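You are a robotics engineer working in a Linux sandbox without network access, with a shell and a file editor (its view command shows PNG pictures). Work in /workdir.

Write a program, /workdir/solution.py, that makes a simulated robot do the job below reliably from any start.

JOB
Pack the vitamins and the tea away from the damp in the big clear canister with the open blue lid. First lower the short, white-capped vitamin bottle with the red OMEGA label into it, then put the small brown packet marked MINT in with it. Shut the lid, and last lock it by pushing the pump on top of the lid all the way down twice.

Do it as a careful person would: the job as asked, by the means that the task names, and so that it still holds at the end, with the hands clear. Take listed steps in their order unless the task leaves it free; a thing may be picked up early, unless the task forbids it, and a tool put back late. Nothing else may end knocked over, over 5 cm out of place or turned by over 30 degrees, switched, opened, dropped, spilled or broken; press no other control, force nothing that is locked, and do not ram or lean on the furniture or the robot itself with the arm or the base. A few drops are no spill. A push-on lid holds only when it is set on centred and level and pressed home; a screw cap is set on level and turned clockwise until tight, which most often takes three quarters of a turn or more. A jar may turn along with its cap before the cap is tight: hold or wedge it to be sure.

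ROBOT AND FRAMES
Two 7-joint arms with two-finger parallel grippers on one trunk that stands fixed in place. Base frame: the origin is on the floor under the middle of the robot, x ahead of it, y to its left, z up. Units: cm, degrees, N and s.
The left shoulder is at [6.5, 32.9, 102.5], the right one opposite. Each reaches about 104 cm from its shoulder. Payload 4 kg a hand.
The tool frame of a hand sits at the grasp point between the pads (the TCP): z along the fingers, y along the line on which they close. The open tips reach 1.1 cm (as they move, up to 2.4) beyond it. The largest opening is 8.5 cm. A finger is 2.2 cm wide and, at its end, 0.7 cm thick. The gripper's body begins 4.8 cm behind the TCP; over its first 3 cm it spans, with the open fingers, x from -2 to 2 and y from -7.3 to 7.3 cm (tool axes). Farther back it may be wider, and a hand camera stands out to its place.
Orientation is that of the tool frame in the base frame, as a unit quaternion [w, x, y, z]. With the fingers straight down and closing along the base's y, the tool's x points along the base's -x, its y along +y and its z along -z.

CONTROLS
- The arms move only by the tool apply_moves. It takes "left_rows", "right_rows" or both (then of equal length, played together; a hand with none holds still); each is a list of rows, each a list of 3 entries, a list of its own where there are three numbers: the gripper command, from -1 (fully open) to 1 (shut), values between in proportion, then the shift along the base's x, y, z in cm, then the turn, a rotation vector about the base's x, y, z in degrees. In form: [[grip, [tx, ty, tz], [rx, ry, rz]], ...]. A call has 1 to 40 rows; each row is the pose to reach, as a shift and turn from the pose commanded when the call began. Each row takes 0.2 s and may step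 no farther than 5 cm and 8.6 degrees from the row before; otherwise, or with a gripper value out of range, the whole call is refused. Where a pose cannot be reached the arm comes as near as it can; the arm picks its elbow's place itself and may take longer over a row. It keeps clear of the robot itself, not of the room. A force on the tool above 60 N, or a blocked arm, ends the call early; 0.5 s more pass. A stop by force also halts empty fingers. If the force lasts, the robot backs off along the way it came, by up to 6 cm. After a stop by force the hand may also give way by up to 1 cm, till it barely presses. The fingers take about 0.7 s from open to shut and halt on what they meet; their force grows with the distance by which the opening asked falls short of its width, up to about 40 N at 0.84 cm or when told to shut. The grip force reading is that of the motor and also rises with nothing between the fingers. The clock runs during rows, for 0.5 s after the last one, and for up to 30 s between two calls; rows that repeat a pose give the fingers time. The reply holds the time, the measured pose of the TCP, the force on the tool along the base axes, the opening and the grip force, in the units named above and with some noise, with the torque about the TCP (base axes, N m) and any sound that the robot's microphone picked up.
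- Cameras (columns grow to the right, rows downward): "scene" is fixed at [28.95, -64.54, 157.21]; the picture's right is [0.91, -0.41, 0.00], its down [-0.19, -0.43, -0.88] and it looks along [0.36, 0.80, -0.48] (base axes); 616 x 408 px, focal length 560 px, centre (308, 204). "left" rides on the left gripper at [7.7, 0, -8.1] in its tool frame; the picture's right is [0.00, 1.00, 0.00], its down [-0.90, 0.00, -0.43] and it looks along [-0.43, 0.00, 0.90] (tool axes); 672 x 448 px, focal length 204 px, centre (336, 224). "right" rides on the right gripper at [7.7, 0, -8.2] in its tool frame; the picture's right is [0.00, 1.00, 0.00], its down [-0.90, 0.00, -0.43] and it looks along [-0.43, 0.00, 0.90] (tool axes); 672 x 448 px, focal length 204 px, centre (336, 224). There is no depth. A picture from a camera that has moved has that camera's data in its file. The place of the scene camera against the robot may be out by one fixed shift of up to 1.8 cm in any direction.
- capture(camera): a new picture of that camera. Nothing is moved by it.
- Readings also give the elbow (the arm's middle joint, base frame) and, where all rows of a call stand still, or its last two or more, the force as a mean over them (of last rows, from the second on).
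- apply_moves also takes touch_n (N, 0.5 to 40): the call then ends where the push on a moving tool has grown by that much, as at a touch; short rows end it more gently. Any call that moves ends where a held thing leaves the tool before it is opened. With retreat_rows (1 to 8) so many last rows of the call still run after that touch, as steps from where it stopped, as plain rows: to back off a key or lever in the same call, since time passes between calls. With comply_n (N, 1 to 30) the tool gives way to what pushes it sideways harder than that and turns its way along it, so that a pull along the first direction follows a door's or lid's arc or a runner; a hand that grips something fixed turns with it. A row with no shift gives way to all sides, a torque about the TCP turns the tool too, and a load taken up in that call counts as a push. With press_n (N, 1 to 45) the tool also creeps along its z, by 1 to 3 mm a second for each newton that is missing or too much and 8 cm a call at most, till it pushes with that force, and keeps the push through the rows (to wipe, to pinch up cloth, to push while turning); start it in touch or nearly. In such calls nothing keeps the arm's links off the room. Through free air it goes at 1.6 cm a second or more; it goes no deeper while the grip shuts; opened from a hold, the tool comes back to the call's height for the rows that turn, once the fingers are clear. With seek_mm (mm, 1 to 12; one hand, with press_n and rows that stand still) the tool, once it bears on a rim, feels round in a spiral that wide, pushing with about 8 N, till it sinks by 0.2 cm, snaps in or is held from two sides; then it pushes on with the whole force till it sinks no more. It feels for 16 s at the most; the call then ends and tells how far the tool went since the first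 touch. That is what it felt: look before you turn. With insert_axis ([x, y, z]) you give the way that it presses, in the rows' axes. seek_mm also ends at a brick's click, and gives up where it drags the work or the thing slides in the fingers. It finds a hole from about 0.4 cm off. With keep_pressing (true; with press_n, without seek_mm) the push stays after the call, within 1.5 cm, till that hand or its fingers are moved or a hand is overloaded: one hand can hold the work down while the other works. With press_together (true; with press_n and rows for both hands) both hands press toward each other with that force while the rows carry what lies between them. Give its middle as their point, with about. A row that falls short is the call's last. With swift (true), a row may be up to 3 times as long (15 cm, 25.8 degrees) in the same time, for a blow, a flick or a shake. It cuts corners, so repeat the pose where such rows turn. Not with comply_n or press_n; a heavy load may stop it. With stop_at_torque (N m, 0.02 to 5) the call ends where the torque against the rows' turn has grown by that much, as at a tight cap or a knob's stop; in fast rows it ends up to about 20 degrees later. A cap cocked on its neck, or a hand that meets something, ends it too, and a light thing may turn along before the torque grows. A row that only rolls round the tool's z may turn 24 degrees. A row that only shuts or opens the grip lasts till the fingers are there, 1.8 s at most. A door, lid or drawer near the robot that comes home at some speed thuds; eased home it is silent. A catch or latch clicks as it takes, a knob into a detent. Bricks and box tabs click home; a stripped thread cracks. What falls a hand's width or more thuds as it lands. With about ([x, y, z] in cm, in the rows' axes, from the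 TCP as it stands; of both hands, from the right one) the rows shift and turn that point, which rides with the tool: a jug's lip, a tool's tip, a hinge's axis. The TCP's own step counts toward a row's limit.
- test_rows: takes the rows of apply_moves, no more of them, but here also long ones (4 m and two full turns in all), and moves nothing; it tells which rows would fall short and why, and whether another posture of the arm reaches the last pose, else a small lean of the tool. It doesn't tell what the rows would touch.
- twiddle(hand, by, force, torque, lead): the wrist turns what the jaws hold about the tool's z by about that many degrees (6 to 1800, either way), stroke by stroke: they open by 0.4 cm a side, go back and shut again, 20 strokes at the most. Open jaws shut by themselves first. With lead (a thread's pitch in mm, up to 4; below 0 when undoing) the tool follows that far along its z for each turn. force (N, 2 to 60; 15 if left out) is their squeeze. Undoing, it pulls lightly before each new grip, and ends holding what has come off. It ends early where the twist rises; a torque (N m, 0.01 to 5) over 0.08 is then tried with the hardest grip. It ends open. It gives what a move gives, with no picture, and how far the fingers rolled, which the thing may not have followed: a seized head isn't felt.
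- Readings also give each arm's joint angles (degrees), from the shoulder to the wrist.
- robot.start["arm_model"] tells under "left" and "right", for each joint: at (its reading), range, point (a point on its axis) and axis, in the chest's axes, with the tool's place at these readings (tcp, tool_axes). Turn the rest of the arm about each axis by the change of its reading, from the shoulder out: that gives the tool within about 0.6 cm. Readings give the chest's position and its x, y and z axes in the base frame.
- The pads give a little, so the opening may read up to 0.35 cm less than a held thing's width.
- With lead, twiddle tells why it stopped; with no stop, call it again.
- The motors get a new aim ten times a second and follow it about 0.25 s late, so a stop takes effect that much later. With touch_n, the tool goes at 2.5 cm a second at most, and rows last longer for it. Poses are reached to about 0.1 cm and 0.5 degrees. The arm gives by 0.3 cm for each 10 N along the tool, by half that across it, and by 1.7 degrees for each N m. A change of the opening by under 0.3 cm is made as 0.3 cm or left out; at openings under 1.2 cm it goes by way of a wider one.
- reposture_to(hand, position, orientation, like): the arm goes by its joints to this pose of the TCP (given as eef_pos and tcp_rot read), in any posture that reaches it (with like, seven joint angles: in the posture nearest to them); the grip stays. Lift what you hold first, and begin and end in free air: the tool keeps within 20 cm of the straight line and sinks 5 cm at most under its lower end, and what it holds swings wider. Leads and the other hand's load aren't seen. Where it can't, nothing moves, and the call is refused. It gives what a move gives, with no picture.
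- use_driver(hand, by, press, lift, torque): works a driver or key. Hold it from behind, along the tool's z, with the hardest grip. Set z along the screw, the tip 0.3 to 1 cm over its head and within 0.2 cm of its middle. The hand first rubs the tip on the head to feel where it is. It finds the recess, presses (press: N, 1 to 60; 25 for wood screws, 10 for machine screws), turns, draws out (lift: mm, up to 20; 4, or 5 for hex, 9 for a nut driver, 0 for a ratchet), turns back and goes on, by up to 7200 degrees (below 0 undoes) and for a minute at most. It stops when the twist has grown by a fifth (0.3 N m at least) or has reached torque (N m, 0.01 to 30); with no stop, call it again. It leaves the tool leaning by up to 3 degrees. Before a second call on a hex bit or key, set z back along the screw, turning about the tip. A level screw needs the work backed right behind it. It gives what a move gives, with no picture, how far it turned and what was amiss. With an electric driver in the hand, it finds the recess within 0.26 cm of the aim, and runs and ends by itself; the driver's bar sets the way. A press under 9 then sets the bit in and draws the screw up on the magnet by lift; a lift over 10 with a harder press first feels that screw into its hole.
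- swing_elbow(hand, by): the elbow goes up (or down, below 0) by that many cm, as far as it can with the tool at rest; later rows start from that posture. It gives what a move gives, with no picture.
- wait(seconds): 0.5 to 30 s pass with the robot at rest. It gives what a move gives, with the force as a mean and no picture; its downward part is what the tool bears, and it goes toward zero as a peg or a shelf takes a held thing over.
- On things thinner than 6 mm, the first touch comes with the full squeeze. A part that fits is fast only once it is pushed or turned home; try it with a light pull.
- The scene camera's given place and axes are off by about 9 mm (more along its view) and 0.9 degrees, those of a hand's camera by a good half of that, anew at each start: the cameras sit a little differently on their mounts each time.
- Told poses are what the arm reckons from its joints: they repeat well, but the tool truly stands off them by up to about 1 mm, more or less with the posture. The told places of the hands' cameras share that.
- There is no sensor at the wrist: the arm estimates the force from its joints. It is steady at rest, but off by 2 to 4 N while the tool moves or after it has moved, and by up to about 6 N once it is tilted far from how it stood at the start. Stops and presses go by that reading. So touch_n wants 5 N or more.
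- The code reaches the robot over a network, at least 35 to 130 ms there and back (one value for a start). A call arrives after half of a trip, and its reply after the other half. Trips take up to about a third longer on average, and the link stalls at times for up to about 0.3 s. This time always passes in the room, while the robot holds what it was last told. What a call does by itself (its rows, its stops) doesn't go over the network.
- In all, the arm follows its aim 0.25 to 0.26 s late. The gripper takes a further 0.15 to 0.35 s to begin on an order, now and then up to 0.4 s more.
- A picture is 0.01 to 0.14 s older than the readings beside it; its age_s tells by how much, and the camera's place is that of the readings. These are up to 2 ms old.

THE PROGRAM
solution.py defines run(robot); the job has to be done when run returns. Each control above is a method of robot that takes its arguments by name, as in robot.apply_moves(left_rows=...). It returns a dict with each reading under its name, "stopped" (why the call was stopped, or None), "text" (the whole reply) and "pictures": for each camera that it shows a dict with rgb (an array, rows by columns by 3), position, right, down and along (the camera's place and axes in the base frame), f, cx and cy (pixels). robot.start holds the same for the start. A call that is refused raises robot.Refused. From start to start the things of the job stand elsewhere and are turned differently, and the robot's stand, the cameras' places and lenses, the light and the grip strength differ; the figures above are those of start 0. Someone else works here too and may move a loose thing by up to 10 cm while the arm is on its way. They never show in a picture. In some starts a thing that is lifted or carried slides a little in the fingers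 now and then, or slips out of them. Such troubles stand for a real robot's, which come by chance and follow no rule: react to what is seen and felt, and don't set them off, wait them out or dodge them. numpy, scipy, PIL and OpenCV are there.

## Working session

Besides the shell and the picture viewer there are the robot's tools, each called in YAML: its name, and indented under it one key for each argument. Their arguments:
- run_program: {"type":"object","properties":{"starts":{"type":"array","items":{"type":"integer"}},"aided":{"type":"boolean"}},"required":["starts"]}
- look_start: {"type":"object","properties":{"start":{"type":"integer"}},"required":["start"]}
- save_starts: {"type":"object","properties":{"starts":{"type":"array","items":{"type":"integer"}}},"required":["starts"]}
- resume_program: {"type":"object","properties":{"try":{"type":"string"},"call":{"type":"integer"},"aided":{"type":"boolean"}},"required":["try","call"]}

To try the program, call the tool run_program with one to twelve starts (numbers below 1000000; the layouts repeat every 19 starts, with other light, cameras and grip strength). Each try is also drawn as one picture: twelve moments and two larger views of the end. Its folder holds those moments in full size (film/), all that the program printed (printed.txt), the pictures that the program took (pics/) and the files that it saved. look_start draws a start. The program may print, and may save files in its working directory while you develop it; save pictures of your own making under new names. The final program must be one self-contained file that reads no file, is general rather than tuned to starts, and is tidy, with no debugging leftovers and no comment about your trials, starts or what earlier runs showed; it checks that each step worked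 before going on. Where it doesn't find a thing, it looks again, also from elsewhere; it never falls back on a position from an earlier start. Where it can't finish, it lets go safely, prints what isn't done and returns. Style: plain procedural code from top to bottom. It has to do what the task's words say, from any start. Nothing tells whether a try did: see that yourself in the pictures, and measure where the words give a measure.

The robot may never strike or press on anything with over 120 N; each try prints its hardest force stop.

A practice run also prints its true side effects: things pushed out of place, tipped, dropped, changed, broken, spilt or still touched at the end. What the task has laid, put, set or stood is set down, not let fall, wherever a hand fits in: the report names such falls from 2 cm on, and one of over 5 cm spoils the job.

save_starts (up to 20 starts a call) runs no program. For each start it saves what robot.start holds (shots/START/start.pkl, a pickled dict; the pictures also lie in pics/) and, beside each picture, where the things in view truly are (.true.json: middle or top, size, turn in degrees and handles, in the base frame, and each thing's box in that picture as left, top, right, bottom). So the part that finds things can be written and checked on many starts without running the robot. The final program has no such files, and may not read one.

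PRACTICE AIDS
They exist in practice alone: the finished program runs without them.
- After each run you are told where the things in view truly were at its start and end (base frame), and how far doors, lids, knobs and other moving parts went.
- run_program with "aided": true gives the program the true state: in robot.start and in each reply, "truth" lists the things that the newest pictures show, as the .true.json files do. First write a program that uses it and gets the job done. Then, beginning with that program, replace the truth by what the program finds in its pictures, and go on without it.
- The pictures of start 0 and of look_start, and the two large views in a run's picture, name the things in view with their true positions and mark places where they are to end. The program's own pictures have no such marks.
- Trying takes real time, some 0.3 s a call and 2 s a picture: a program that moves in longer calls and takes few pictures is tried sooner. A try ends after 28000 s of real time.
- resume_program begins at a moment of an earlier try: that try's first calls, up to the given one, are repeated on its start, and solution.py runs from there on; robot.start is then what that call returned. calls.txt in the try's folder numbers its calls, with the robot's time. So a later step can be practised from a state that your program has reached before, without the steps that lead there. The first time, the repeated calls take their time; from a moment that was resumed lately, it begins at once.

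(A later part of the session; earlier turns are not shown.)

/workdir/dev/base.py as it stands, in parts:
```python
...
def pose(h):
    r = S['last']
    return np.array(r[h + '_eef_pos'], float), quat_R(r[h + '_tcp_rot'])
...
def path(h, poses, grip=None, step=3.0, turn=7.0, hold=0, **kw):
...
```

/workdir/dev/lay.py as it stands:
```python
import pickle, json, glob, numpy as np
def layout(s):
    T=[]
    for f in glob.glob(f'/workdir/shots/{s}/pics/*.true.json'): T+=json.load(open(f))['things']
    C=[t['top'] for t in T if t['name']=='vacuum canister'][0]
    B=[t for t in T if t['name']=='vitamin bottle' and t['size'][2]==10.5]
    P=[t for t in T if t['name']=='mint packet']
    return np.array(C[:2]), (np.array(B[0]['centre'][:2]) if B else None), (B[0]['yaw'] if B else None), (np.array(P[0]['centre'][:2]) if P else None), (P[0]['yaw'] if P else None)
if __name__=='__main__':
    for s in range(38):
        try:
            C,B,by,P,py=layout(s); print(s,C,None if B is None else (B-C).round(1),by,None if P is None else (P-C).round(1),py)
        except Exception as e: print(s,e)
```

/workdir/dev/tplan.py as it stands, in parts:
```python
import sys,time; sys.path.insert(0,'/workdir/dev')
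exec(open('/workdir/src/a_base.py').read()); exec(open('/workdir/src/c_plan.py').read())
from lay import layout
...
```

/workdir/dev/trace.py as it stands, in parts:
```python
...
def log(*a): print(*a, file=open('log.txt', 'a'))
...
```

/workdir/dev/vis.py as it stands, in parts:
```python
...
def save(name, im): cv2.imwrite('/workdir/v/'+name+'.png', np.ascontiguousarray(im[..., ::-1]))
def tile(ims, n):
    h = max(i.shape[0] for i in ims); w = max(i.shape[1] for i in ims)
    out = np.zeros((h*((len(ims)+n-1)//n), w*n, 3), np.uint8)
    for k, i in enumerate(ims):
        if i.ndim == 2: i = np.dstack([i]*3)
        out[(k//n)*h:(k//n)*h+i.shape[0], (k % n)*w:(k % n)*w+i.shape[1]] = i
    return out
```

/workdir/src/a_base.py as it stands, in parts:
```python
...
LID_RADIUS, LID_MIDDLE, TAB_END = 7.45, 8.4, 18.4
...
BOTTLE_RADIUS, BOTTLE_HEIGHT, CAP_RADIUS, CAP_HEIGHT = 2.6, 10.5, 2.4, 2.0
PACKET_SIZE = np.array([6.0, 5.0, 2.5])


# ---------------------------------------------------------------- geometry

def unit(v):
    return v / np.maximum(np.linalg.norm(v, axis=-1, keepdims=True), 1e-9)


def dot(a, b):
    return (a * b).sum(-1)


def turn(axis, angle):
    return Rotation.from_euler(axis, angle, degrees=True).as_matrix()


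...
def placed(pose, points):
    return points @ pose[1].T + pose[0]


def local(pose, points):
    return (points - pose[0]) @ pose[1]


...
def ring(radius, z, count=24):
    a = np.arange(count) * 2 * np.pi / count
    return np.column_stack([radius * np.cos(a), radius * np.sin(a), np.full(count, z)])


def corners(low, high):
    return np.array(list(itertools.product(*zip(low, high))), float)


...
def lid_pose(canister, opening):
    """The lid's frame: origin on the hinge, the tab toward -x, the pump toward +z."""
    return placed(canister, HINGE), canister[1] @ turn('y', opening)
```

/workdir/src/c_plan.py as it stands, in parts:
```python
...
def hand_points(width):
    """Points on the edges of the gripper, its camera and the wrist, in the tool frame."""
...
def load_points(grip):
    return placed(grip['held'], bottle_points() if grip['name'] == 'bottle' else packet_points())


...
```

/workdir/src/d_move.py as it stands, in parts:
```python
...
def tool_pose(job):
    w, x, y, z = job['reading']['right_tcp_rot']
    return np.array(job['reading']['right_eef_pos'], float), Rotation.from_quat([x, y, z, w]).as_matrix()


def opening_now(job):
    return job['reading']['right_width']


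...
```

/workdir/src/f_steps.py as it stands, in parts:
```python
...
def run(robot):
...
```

View /workdir/v/a.png

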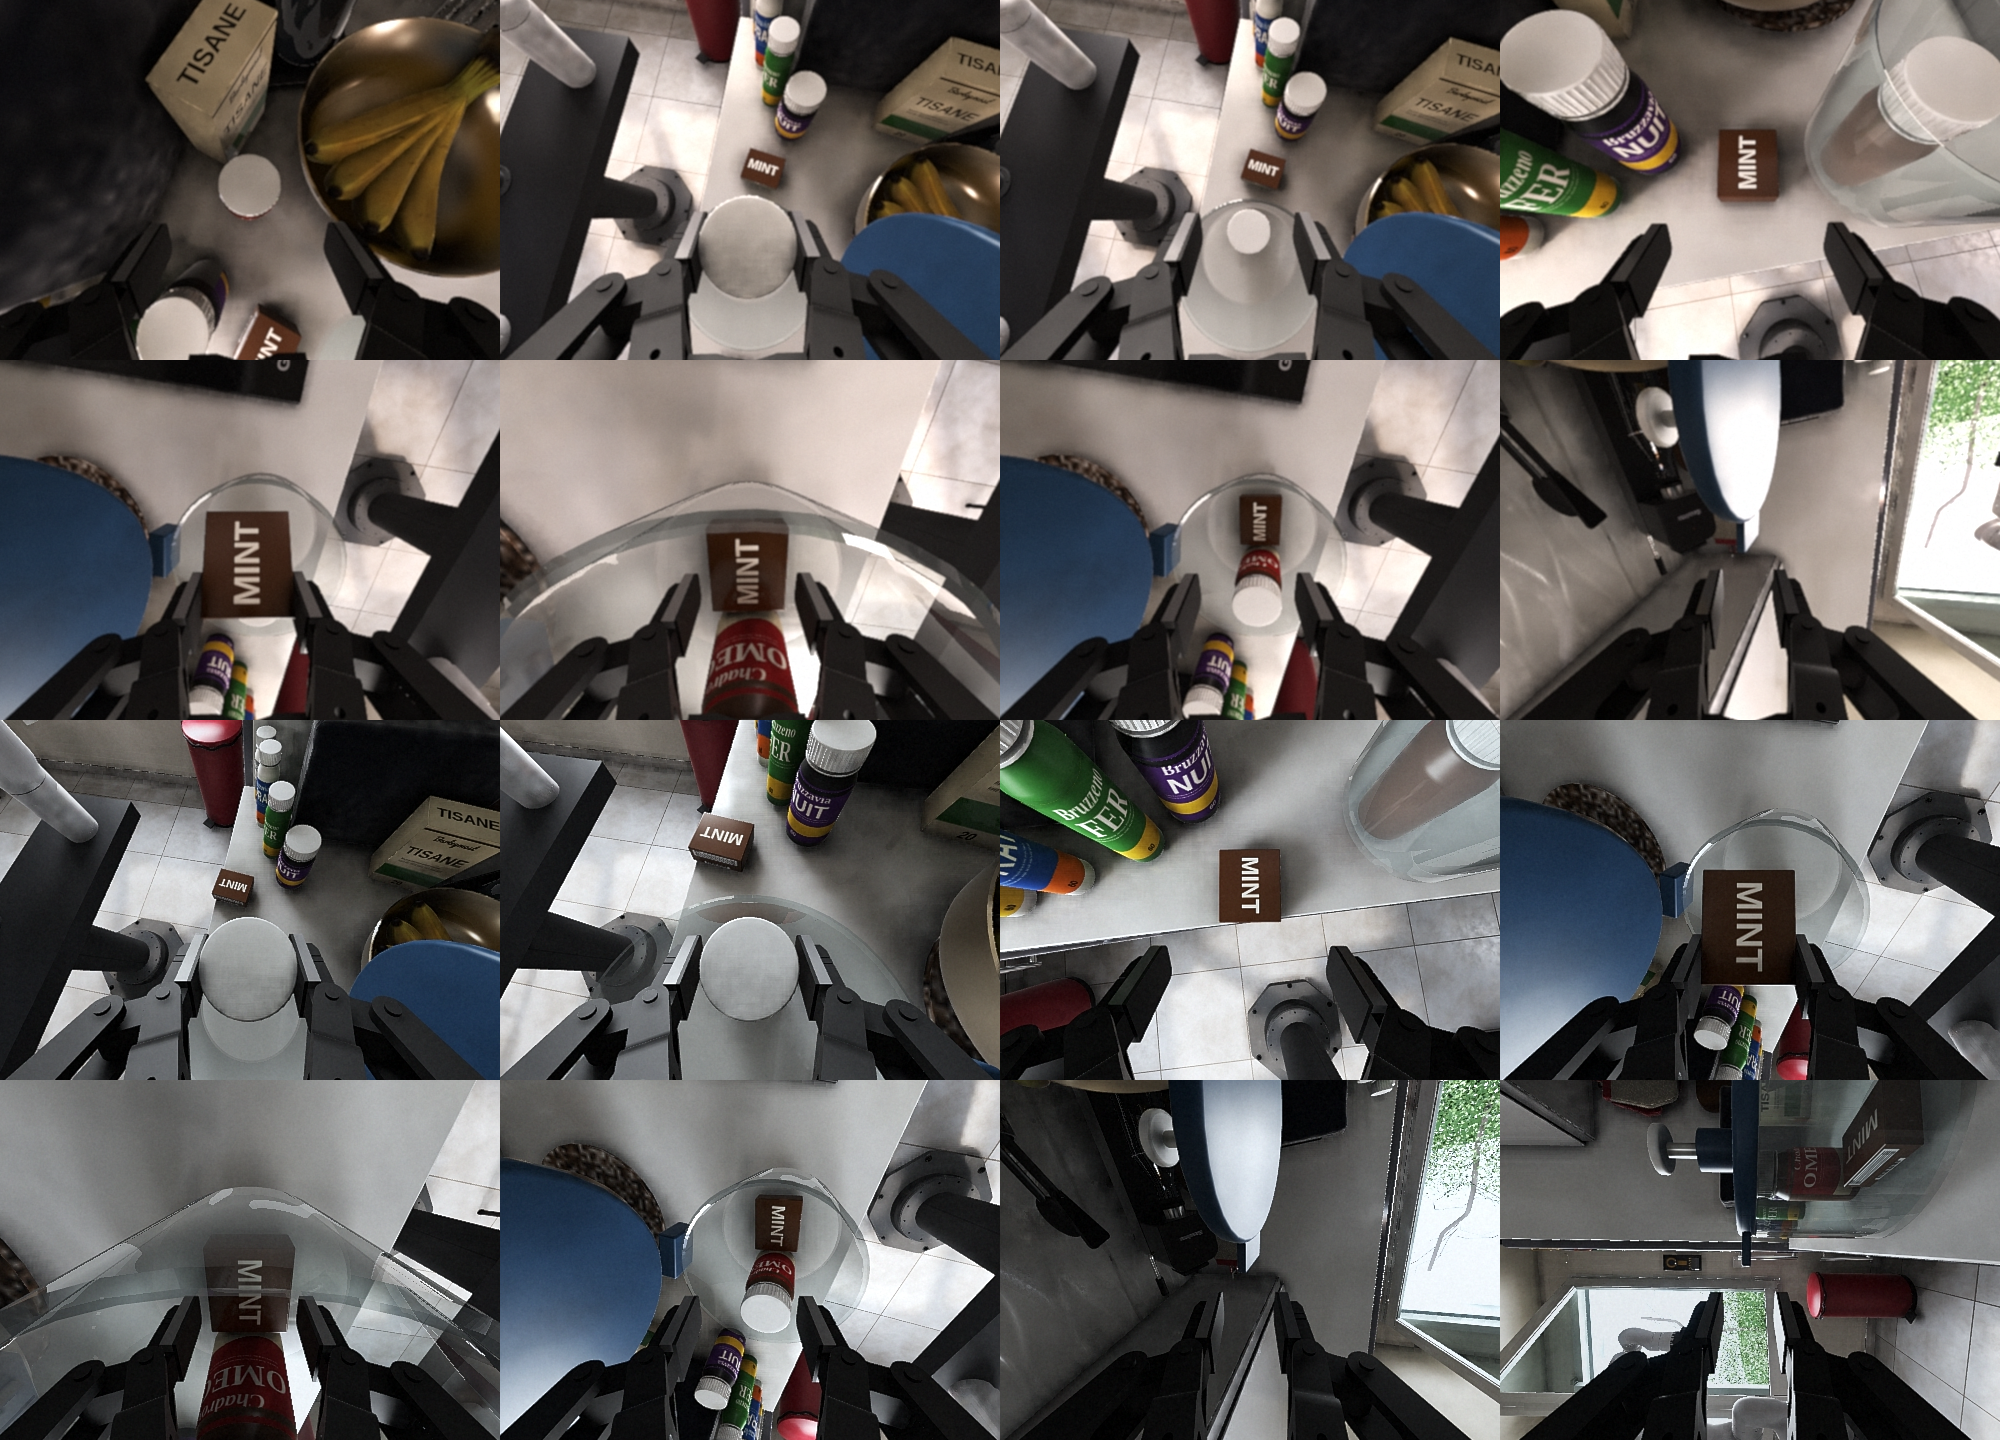

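```bash
cd /workdir && cat > src/b_see.py <<'E'
# ---------------------------------------------------------------- pictures

def take_picture(job):
    """A new view from the hand camera, with its colours balanced and sorted into blue and red-brown."""
    shot = job['robot'].capture(camera='right')['pictures']['right']
    rgb = cv2.GaussianBlur(np.asarray(shot['rgb'], np.float32), (0, 0), 0.7)
    if job['white'] is None:
        level = rgb.min(axis=2)
        low, high = np.percentile(level, (55, 85))
        job['white'] = np.median(rgb[(level >= low) & (level <= high)], axis=0)
    colour = rgb / job['white']
    r, g, b = np.moveaxis(np.log(colour + 0.06), -1, 0)
    redness = r - g - 2 * np.maximum(b - g, 0) - 0.6 * np.maximum(g - b - 0.8 * (r - g), 0)
    view = {'colour': colour, 'rgb': np.asarray(shot['rgb'], np.uint8),
            'red': np.clip((redness - 0.12) / 0.2, 0, 1),
            'blue': np.clip((np.minimum(b - r, 2.5 * (g - r)) - 0.15) / 0.25, 0, 1),
            'pale': np.minimum(np.minimum(r, g), b),
            'told': (np.array(shot['position'], float),
                     np.column_stack([shot['right'], shot['down'], shot['along']])),
            'focal': shot['f'], 'centre': np.array([shot['cx'], shot['cy']]) - 0.5}
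    view['pose'] = true_camera(view['told'], job['mount'])
    hand = hand_points(opening_now(job))
    hand = hand[(hand[:, 2] > -8.4) & (hand[:, 0] < 3)]
    blocking = [hand[hand[:, 1] > 1.2], hand[hand[:, 1] < -1.2], hand[hand[:, 2] < -4.7]]
    blocking += [load_points(job['grip'])] if job['grip'] else []
    view['free'] = np.ones(rgb.shape[:2], np.uint8)
    for points in blocking:
        hull = cv2.convexHull(project(view, placed(tool_pose(job), points)).astype(np.int32))
        cv2.fillConvexPoly(view['free'], hull, 0)
    view['free'] = cv2.erode(view['free'], np.ones((9, 9) if job['mount'].any() else (31, 31), np.uint8))
    return view


def true_camera(told, mount):
    """The camera's pose once its small shift and turn on the mount are allowed for."""
    return placed(told, mount[:3]), told[1] @ Rotation.from_rotvec(mount[3:], degrees=True).as_matrix()


def project(view, points):
    seen = local(view['pose'], points)
    return view['centre'] + view['focal'] * seen[..., :2] / np.maximum(seen[..., 2:], 0.5)


def pixels_per_cm(view, point):
    return view['focal'] / max(local(view['pose'], point)[2], 3.0)


def sample(image, pixels):
    """The image's values at these pixels; zero outside it."""
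    flat = np.reshape(pixels, (len(pixels), -1, 2)).astype(np.float32)
    values = cv2.remap(image, flat, None, cv2.INTER_LINEAR)
    return values.reshape(np.shape(pixels)[:-1] + image.shape[2:])


def from_above(view, image, corner, height, size, scale):
    """The image as it falls on a level square, scale pixels to the cm; columns go along x."""
    plane = np.column_stack([(1 / scale, 0, 0), (0, 1 / scale, 0), np.r_[corner, height] - view['pose'][0]])
    lens = np.array([[view['focal'], 0, view['centre'][0]], [0, view['focal'], view['centre'][1]], [0, 0, 1]])
    return cv2.warpPerspective(image, lens @ view['pose'][1].T @ plane, (size, size),
                               flags=cv2.INTER_LINEAR | cv2.WARP_INVERSE_MAP)


def calibrate_camera(job, views):
    """Find how the camera sits on its mount from spots seen in several views. Tell if that worked."""
    sift = cv2.SIFT_create(contrastThreshold=0.02, enable_precise_upscale=True)
    spots = []
    for view in views:
        grey = cv2.cvtColor(view['rgb'], cv2.COLOR_RGB2GRAY) / (1.3 * job['white'].mean())
        keys, traits = sift.detectAndCompute(np.uint8(255 * np.minimum(grey, 1) ** 0.7), view['free'])
        small = [k for k, key in enumerate(keys) if key.size < 8]
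        if len(small) > 20:
            rays = (np.array([keys[k].pt for k in small]) - view['centre']) / view['focal']
            spots.append((view['told'], np.c_[rays, np.ones(len(small))],
                          np.sqrt(traits[small] / traits[small].sum(1, keepdims=True))))
    pairs = []
    for (told_a, rays_a, traits_a), (told_b, rays_b, traits_b) in itertools.combinations(spots, 2):
        apart = np.sqrt(np.maximum(2 - 2 * traits_a @ traits_b.T, 0))
        nearest, two = apart.argmin(1), np.partition(apart, 1, axis=1)
        sure = (two[:, 0] < 0.8 * two[:, 1]) & (apart.argmin(0)[nearest] == np.arange(len(apart)))
        if np.linalg.norm(told_a[0] - told_b[0]) > 3:
            pairs.append((told_a, rays_a[sure], told_b, rays_b[nearest[sure]]))

    def misses(mount):
        """By how many pixels each pair of rays misses meeting."""
        out = [0.3 * mount]
        for told_a, rays_a, told_b, rays_b in pairs:
            (eye_a, axes_a), (eye_b, axes_b) = true_camera(told_a, mount), true_camera(told_b, mount)
            line_a = np.cross(rays_b @ axes_b.T, eye_b - eye_a) @ axes_a
            line_b = np.cross(rays_a @ axes_a.T, eye_b - eye_a) @ axes_b
            slope = np.linalg.norm(np.c_[line_a[:, :2], line_b[:, :2]], axis=1)
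            out.append(views[0]['focal'] * dot(line_a, rays_a) / slope)
        return np.concatenate(out)

    mount = np.zeros(6)
    for scale in (3.0, 1.0, 0.3):
        mount = least_squares(misses, mount, loss='cauchy', f_scale=scale).x
    if (abs(misses(mount)) < 0.7).sum() < 150:
        return False
    job['mount'] = mount
    for view in views:
        view['pose'] = true_camera(view['told'], mount)
    return True


# ---------------------------------------------------------------- outlines

def shape_of(name, pose, opening=None):
    """A thing as a list of convex solids, each given by its corners. The first bears its colour."""
    if name == 'packet':
        return [placed(pose, corners(-PACKET_SIZE / 2, PACKET_SIZE / 2))]
    if name == 'bottle':
        return [placed(pose, np.vstack([ring(radius, z - BOTTLE_HEIGHT / 2, 32) for radius, z in part]))
                for part in (BODY_PROFILE, CAP_PROFILE)]
    lid = lid_pose(pose, opening)
    return [placed(lid, np.vstack([ring(*level, 48) for level in LID_PROFILE]) - (LID_MIDDLE, 0, 0)),
            placed(lid, corners(*TAB_BOX)), placed(pose, corners(*HINGE_BOX))]


def outline(view, solids):
    """Marks along the outline in a view: for each its solid, two corners, the share between, the normal."""
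    firsts = np.cumsum([0] + [len(solid) for solid in solids])
    pixels = project(view, np.vstack(solids)).astype(np.float32)
    hulls = [first + cv2.convexHull(pixels[first:last], returnPoints=False)[:, 0]
             for first, last in zip(firsts, firsts[1:])]
    spacing = max(0.35 * pixels_per_cm(view, solids[0].mean(0)), 2.0)
    depth = local(view['pose'], np.vstack(solids))[:, 2]
    marks = []
    for part, a in enumerate(hulls):
        b = np.roll(a, -1)
        sides = pixels[b] - pixels[a]
        ends = np.r_[0, np.cumsum(np.linalg.norm(sides, axis=1))]
        at = np.arange(0.5, min(ends[-1] / spacing, 300)) * max(spacing, ends[-1] / 300)
        side = np.minimum(np.searchsorted(ends, at) - 1, len(a) - 1)
        share = (at - ends[side]) / np.maximum(ends[side + 1] - ends[side], 1e-6)
        spot = pixels[a[side]] + share[:, None] * sides[side]
        shown = (depth[a[side]] > 2) & (depth[b[side]] > 2)
        if shown.any():
            shown &= sample(view['free'], spot) > 0
        for other in hulls[:part] + hulls[part + 1:]:
            shown &= np.array([cv2.pointPolygonTest(pixels[other], p, True) < -1 for p in spot.tolist()], bool)
        marks.append(np.column_stack([np.full(len(at), part), a[side], b[side], share, spot,
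                                      unit(sides[side, ::-1] * (1, -1))])[shown])
    marks = np.vstack(marks)
    part, a, b = marks[:, :3].T.astype(int)
    return {'part': part, 'a': a, 'b': b, 'share': marks[:, 3:4], 'spot': marks[:, 4:6], 'normal': marks[:, 6:]}


def find_edges(view, marks, layer, reach):
    """How many pixels outward of each mark the nearest clear edge lies, and whether there is one."""
    steps = np.arange(-np.ceil(reach) - 1.5, np.ceil(reach) + 1.6, 0.5)
    lines = marks['spot'][:, None] + steps[:, None] * marks['normal'][:, None]
    values = sample(view[layer], lines)
    drop = values[:, :-4] - values[:, 4:]
    slope = np.linalg.norm(drop, axis=2) if layer == 'colour' else drop
    slope = slope * (sample(view['free'], lines[:, :-4]) & sample(view['free'], lines[:, 4:]))
    least = 0.1 * (values.mean(axis=(1, 2)) + 0.2) if layer == 'colour' else np.full(len(lines), 0.25)
    left, middle, right, offsets = slope[:, :-2], slope[:, 1:-1], slope[:, 2:], steps[3:-3]
    peaks = (middle >= left) & (middle > right) & (middle > least[:, None])
    best = (peaks * np.sqrt(abs(middle)) * np.exp(-(offsets / reach) ** 2)).argmax(1)
    left, middle, right, found = (a[np.arange(len(best)), best] for a in (left, middle, right, peaks))
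    return offsets[best] + 0.25 * (left - right) / np.minimum(left + right - 2 * middle, -1e-6) * found, found


def fit_outline(views, solids_at, spread, stages):
    """Fit a shape's parameters, which start at zero, to the edges in the views.

    Each stage names the picture layer to search and how far, in cm. Gives the parameters and, for
    each view, the share of the outline that then lies on an edge (nan where too little is in sight).
    """
    change = np.zeros(len(spread))
    for layer, reach in stages:
        solids, matches = solids_at(change), []
        for view in views:
            marks, scale = outline(view, solids), pixels_per_cm(view, solids[0].mean(0))
            if len(marks['spot']) >= 8:
                offsets, found = find_edges(view, marks, layer, max(reach * scale, 2.0))
                marks['edge'] = marks['spot'] + offsets[:, None] * marks['normal']
                matches.append((view, {key: value[found] for key, value in marks.items()}, 0.3 + 0.2 * reach * scale))

        def misses(change):
            points = np.vstack(solids_at(change))
            out = []
            for view, marks, noise in matches:
                a, b = project(view, points[marks['a']]), project(view, points[marks['b']])
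                out.append(dot(a + marks['share'] * (b - a) - marks['edge'], marks['normal']) / noise)
            out = np.concatenate(out + [np.zeros(1)])
            return np.r_[np.sign(out) * np.sqrt(np.log1p(out ** 2)), change / spread]

        change = least_squares(misses, change, x_scale=spread, ftol=1e-4, max_nfev=12).x
    solids, support = solids_at(change), []
    for view in views:
        marks = outline(view, solids)
        if len(marks['spot']) < 15:
            support.append(np.nan)
            continue
        near = 0.8 + 0.06 * pixels_per_cm(view, solids[0].mean(0))
        offsets, found = find_edges(view, marks, 'colour', 2 * near)
        support.append(np.mean(found & (abs(offsets) < near)))
    return change, np.array(support)


def nudged(pose, change):
    """A pose shifted by change[:3] and turned about the vertical by change[3]."""
    return pose[0] + change[:3], turn('z', change[3]) @ pose[1]


E
python3 - <<'E'
s=open('/workdir/src/a_base.py').read()
s=s.replace("PACKET_SIZE = np.array([6.0, 5.0, 2.5])\n","""PACKET_SIZE = np.array([6.0, 5.0, 2.5])
LID_PROFILE = [(7.45, -0.9), (7.45, 0.2), (6.9, 0.6)]
TAB_BOX = (-TAB_END, -2, -0.6), (-15, 2, 0.2)
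HINGE_BOX = (7.5, -2, 9.5), (9.3, 2, 12.5)
BODY_PROFILE = [(BOTTLE_RADIUS, 0.1), (BOTTLE_RADIUS, 8.0)]
CAP_PROFILE = [(CAP_RADIUS, BOTTLE_HEIGHT - CAP_HEIGHT), (CAP_RADIUS, BOTTLE_HEIGHT)]
""")
open('/workdir/src/a_base.py','w').write(s)
E
cat > dev/off.py <<'E'
"""offline harness: replays saved pictures through the solution's vision"""
import sys,glob,pickle,time,os,types; sys.path.insert(0,'/workdir/dev')
for _f in sorted(glob.glob('/workdir/src/[a-f]_*.py')): exec(compile(open(_f).read(),_f,'exec'))
from vis import save,tile,ortho
from lay import layout
np.set_printoptions(precision=2,suppress=True,linewidth=220)
def new_job():
    return {'robot':None,'reading':None,'width':8.5,'grip':None,'canister':None,'opening':None,'bottle':None,'packet':None,'others':[],'white':None,'mount':np.zeros(6),'clutter':None}
def to_view(job,s):
    p,R=s['pose'] if 'pose' in s else s['poses']['right']; x,y,z,w=Rotation.from_matrix(R).as_quat()
    job['reading']={'right_eef_pos':p,'right_tcp_rot':[w,x,y,z],'right_width':s['width'] if 'width' in s else s['widths']['right']}
    job['robot']=types.SimpleNamespace(capture=lambda camera:{'pictures':{'right':s}})
    job['grip']=s.get('held') and {'name':s['held'][0],'held':s['held'][1]}
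    v=take_picture(job); job['grip']=None; v['tag']=s.get('tag'); v['truth']=s.get('truth'); return v
def load(run,n=8):
    sh=[s for s in pickle.load(open(f'/workdir/runs/{run}/shots.pkl','rb')) if s['cam']=='right']
    job=new_job(); f=f'/workdir/runs/{run}/mount.npy'
    if os.path.exists(f): job['mount']=np.load(f)
    else:
        assert calibrate_camera(job,[to_view(job,s) for s in sh[:n]]); np.save(f,job['mount'])
    return job,[to_view(job,s) for s in sh]
def true_poses(run):
    C,B,by,P,py=layout(int(run.split('start')[1])%19)
    return {'canister':(np.r_[C,91.],np.eye(3)),'bottle':(np.r_[B,96.25],np.eye(3)),'packet':(np.r_[P,92.25],turn('z',py))}
def draw(view,solids,pad=14,size=330):
    m=outline(view,solids); px=project(view,np.vstack(solids)); c=(px.min(0)+px.max(0))/2; h=min((px.max(0)-px.min(0)).max()/2+pad,300); k=size/2/h
    im=cv2.warpAffine(np.uint8(255*np.clip(view['colour']/1.3,0,1)**0.7),np.array([[k,0,size/2-k*c[0]],[0,k,size/2-k*c[1]]]),(size,size),flags=cv2.INTER_CUBIC)
    for p in (m['spot']-c)*k+size/2: cv2.circle(im,tuple(np.int32(np.round(p*8)).tolist()),8,(0,255,0),-1,cv2.LINE_AA,3)
    return im
RUNS=['011_start1']+['012_start%d'%s for s in (40,41,42,43,50,54)]+['007_start%d'%s for s in (0,11,12,22,30,10)]
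E
cat > dev/t1.py <<'E'
from off import *
ims=[]
for r in RUNS:
    t=time.time(); job,V=load(r); print(r,job['mount'],job['white'],'%.1f'%(time.time()-t))
    if r in ('012_start43','012_start50'):
        T=true_poses(r)
        ims+=[draw(V[k],shape_of('canister',T['canister'],100)) for k in (1,2,3,5,6,-3)]
        ims+=[draw(V[k],shape_of('bottle',T['bottle'])) for k in (1,5,7,8)]+[draw(V[k],shape_of('packet',T['packet'])) for k in (5,12)]
save('a',tile(ims,6))
E
cd dev && python3 t1.py
```

```text
011_start1 [-0.12  0.17 -0.24  0.3   0.86 -0.02] [162.2  161.85 169.38] 1.1
012_start40 [ 0.08  0.06  0.47 -0.09  0.39  0.37] [162.14 150.23 143.34] 1.2
012_start41 [-0.27 -0.14  0.61 -0.73  0.53  0.06] [159.45 155.99 145.41] 1.0
012_start42 [-0.06 -0.27 -0.86 -0.31 -0.64 -0.12] [159.02 147.93 139.86] 0.8
012_start43 [ 0.13  0.07  0.73  0.31 -0.37  0.01] [139.4  139.74 141.19] 0.8
012_start50 [-0.08 -0.03 -0.17  0.18  0.23  0.23] [172.33 156.55 145.64] 1.1
012_start54 [ 0.18 -0.01 -0.29 -0.26 -0.19  0.07] [132.32 130.23 123.61] 0.8
007_start0 [-0.23  0.18 -0.06  0.27  0.3  -0.07] [162.83 150.36 135.95] 1.1
007_start11 [ 0.32  0.23  1.25  0.73  0.27 -0.36] [146.45 145.95 136.64] 1.1
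007_start12 [-0.59  0.45 -0.85 -0.07 -0.62 -0.04] [119.18 114.51 108.83] 1.0
007_start22 [ 0.56  0.36  0.41 -0.36 -0.15 -0.63] [128.74 125.73 123.55] 1.2
007_start30 [-0.15  0.45  0.91  0.27  0.28  0.36] [182.7  175.74 173.6 ] 0.8
007_start10 [ 0.45 -0.6  -0.19  0.01 -0.17 -0.08] [151.52 143.42 134.83] 0.9
```

View /workdir/v/a.png

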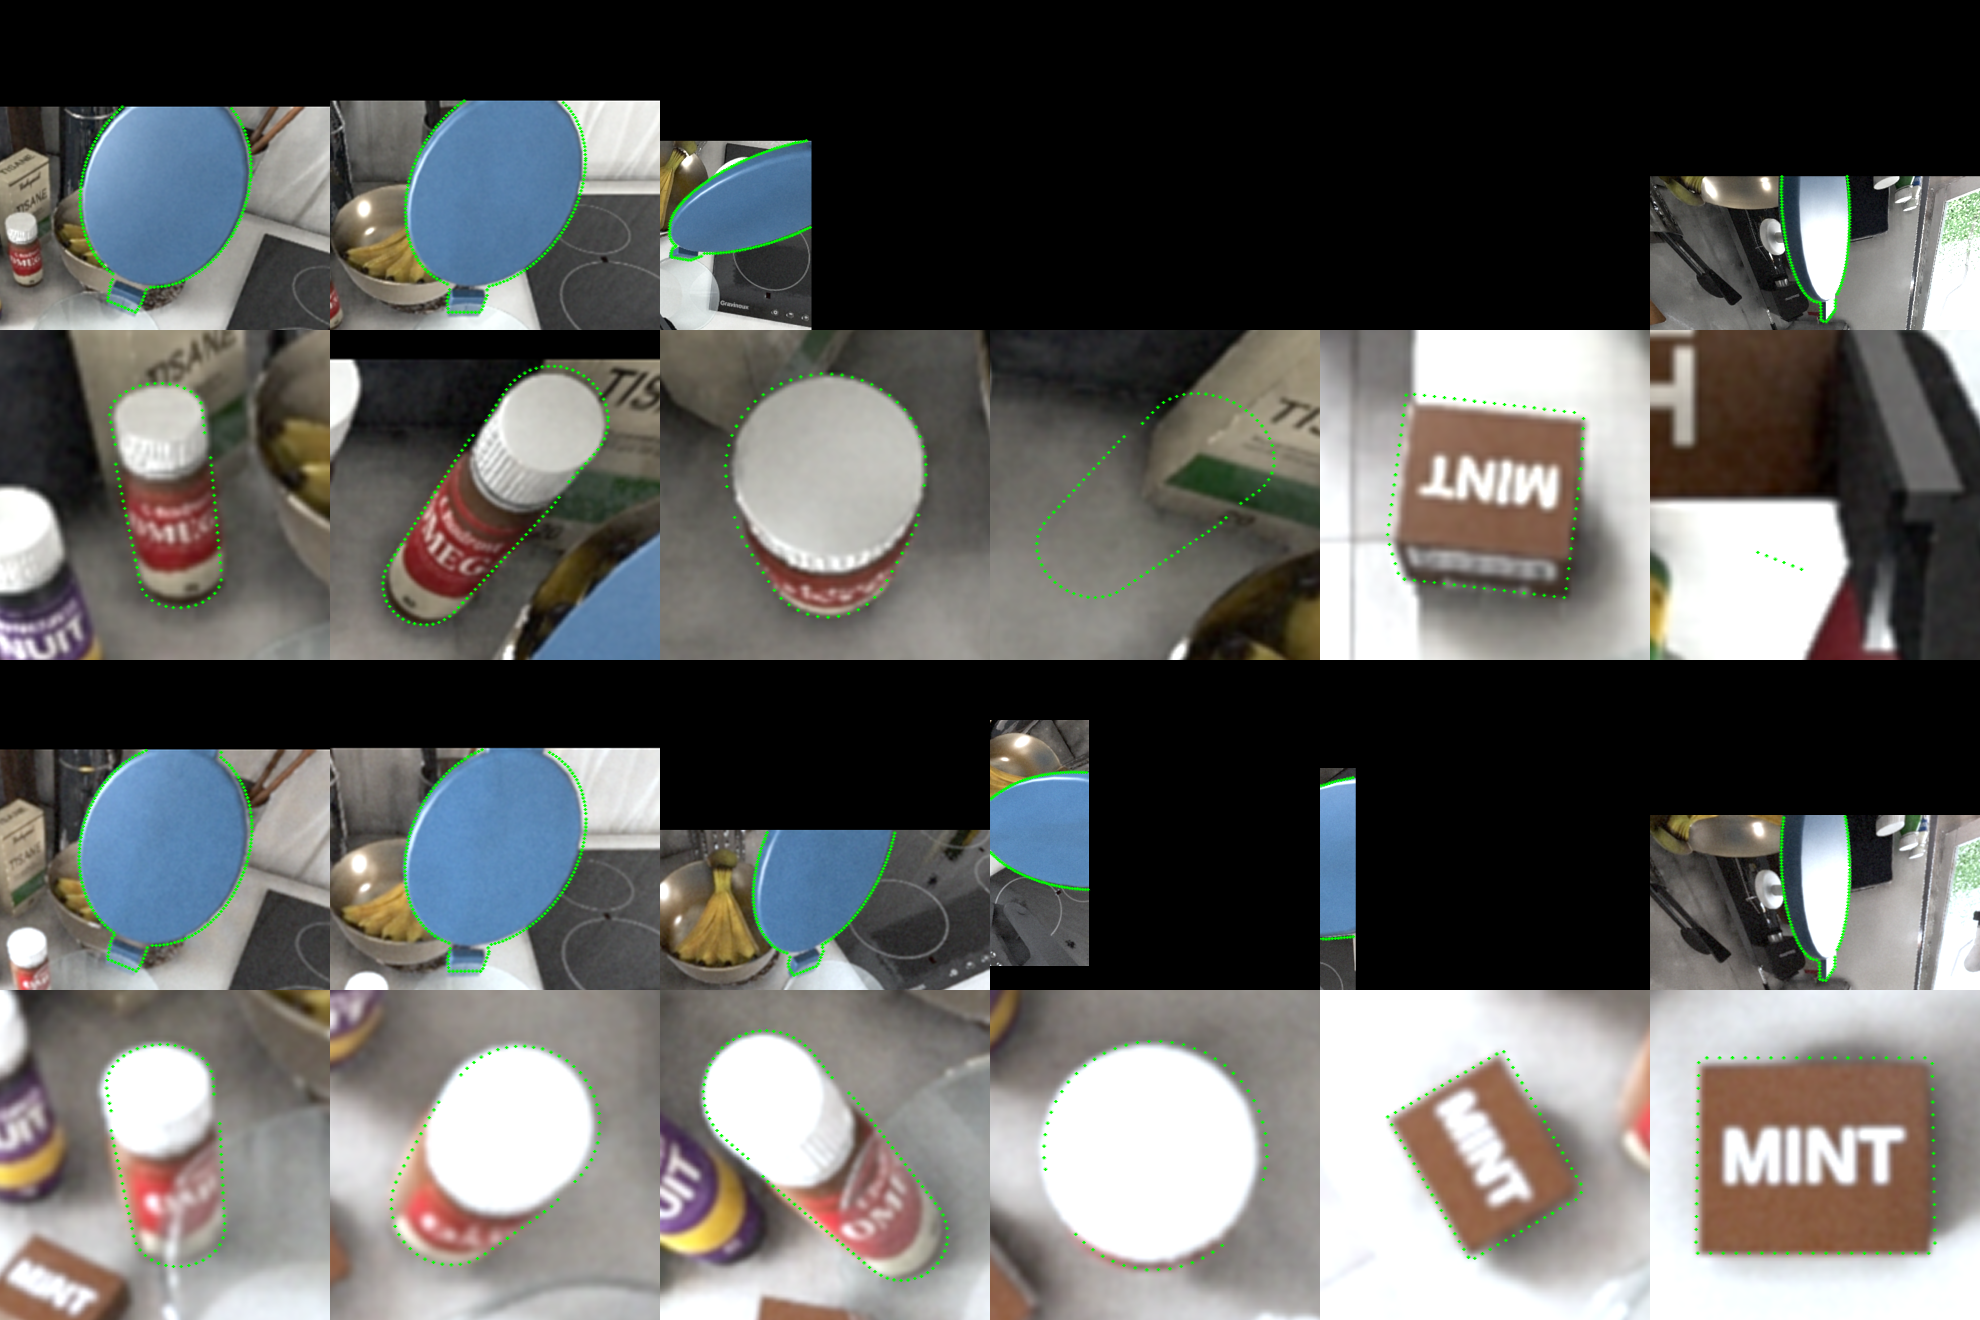

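```bash
cd /workdir; ls; ls src dev runs; cat build.sh; cat src/a_base.py
```

```text
__pycache__
build.sh
dev
pics
runs
shots
solution.py
src
start0
summ.py
v
dev:
aid.py
base.py
cal.py
e1.py
e2.py
e3.py
e4.py
e5.py
kin.py
lay.py
off.py
t1.py
tplan.py
trace.py
tst.py
vis.py

runs:
002_start0
003_start1
005_start4
006_start6
007_start0
007_start10
007_start11
007_start12
007_start22
007_start30
008_start5
009_start5
010_start5
011_start1
012_start40
012_start41
012_start42
012_start43
012_start50
012_start54

src:
a_base.py
b_see.py
c_plan.py
d_move.py
f_steps.py
#!/bin/bash
cd /workdir
case $1 in
 aid) cat src/a_base.py src/c_plan.py src/d_move.py src/f_steps.py dev/aid.py dev/trace.py > solution.py;;
 dev) cat src/[a-f]_*.py dev/spy.py dev/trace.py > solution.py;;
 final) cat src/[a-f]_*.py > solution.py;;
esac
python3 -m py_compile solution.py && wc -l solution.py
"""Pack the OMEGA bottle and the MINT packet in the canister, shut its lid and pump twice.

The right arm does the work and its hand camera does the looking. Units are cm, degrees and N.
A pose is a pair (position, rotation matrix) in the base frame.
"""
import itertools

import cv2
import numpy as np
from scipy.optimize import least_squares
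from scipy.spatial.transform import Rotation

# The robot.
UP = np.array([0.0, 0.0, 1.0])
SHOULDER = np.array([6.0, -33.0, 102.5])
UPPER_ARM, FOREARM, HAND_LENGTH = 42.0, 31.4, 31.0
CAMERA_IN_TOOL = np.array([7.7, 0.0, -8.15])
ELBOW_UP = [0, -8, 0, 90, 0, 98, 0]
WIDE_OPEN = 8.5

# The things. The canister's frame stands under its middle, with x toward the hinge.
INNER_RADIUS, OUTER_RADIUS, FLOOR, RIM = 7.1, 7.5, 0.5, 11.0
HINGE = np.array([8.4, 0.0, 12.0])
LID_RADIUS, LID_MIDDLE, TAB_END = 7.45, 8.4, 18.4
PUMP_TOP, PUMP_STROKE = 19.8, 2.5
BOTTLE_RADIUS, BOTTLE_HEIGHT, CAP_RADIUS, CAP_HEIGHT = 2.6, 10.5, 2.4, 2.0
PACKET_SIZE = np.array([6.0, 5.0, 2.5])
LID_PROFILE = [(7.45, -0.9), (7.45, 0.2), (6.9, 0.6)]
TAB_BOX = (-TAB_END, -2, -0.6), (-15, 2, 0.2)
HINGE_BOX = (7.5, -2, 9.5), (9.3, 2, 12.5)
BODY_PROFILE = [(BOTTLE_RADIUS, 0.1), (BOTTLE_RADIUS, 8.0)]
CAP_PROFILE = [(CAP_RADIUS, BOTTLE_HEIGHT - CAP_HEIGHT), (CAP_RADIUS, BOTTLE_HEIGHT)]


# ---------------------------------------------------------------- geometry

def unit(v):
    return v / np.maximum(np.linalg.norm(v, axis=-1, keepdims=True), 1e-9)


def dot(a, b):
    return (a * b).sum(-1)


def turn(axis, angle):
    return Rotation.from_euler(axis, angle, degrees=True).as_matrix()


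def heading(yaw):
    return np.array([np.cos(np.radians(yaw)), np.sin(np.radians(yaw)), 0.0])


def bearing(v):
    return np.degrees(np.arctan2(v[1], v[0]))


def tool_frame(yaw, tilt, lean=0.0):
    """Fingers swung up from straight down toward yaw, camera on top, then leant sideways."""
    return turn('z', yaw) @ turn('x', lean) @ turn('y', -tilt) @ np.diag([1.0, -1.0, -1.0])


def placed(pose, points):
    return points @ pose[1].T + pose[0]


def local(pose, points):
    return (points - pose[0]) @ pose[1]


def shifted(pose, by):
    return pose[0] + by, pose[1]


def ring(radius, z, count=24):
    a = np.arange(count) * 2 * np.pi / count
    return np.column_stack([radius * np.cos(a), radius * np.sin(a), np.full(count, z)])


def corners(low, high):
    return np.array(list(itertools.product(*zip(low, high))), float)


def along_line(points, spacing):
    points = np.array(points, float)
    return np.vstack([np.linspace(a, b, 2 + int(np.linalg.norm(b - a) / spacing))
                      for a, b in zip(points, points[1:])])


def box_edges(low, high, spacing):
    pairs = itertools.combinations(corners(low, high), 2)
    return np.vstack([along_line([a, b], spacing) for a, b in pairs if (a != b).sum() == 1])


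def swing_of(direction):
    """The shortest turn that takes straight down to a direction."""
    axis = np.cross(-UP, direction)
    return unit(axis) * np.arctan2(np.linalg.norm(axis), -direction[2])


def between(start, goal, step, step_turn):
    """Poses from start to goal. The hand spins the way round that avoids the wrist's end stop."""
    swings = [swing_of(pose[1][:, 2]) for pose in (start, goal)]
    spins = [(bearing(Rotation.from_rotvec(-swing).apply(pose[1][:, 0])) + 160) % 360 - 160
             for swing, pose in zip(swings, (start, goal))]
    angle = np.hypot(np.degrees(np.linalg.norm(swings[1] - swings[0])), spins[1] - spins[0])
    count = max(1, int(np.ceil(max(np.linalg.norm(goal[0] - start[0]) / step, angle / step_turn))))
    share = np.arange(1, count + 1)[:, None] / count
    frames = (Rotation.from_rotvec(swings[0] + share * (swings[1] - swings[0]))
              * Rotation.from_rotvec(np.radians(spins[0] + share * (spins[1] - spins[0])) * UP))
    return list(zip(start[0] + share * (goal[0] - start[0]), frames.as_matrix() * [1, -1, -1]))


def through(poses, step, step_turn):
    return [pose for a, b in zip(poses, poses[1:]) for pose in between(a, b, step, step_turn)]


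def lid_pose(canister, opening):
    """The lid's frame: origin on the hinge, the tab toward -x, the pump toward +z."""
    return placed(canister, HINGE), canister[1] @ turn('y', opening)
```

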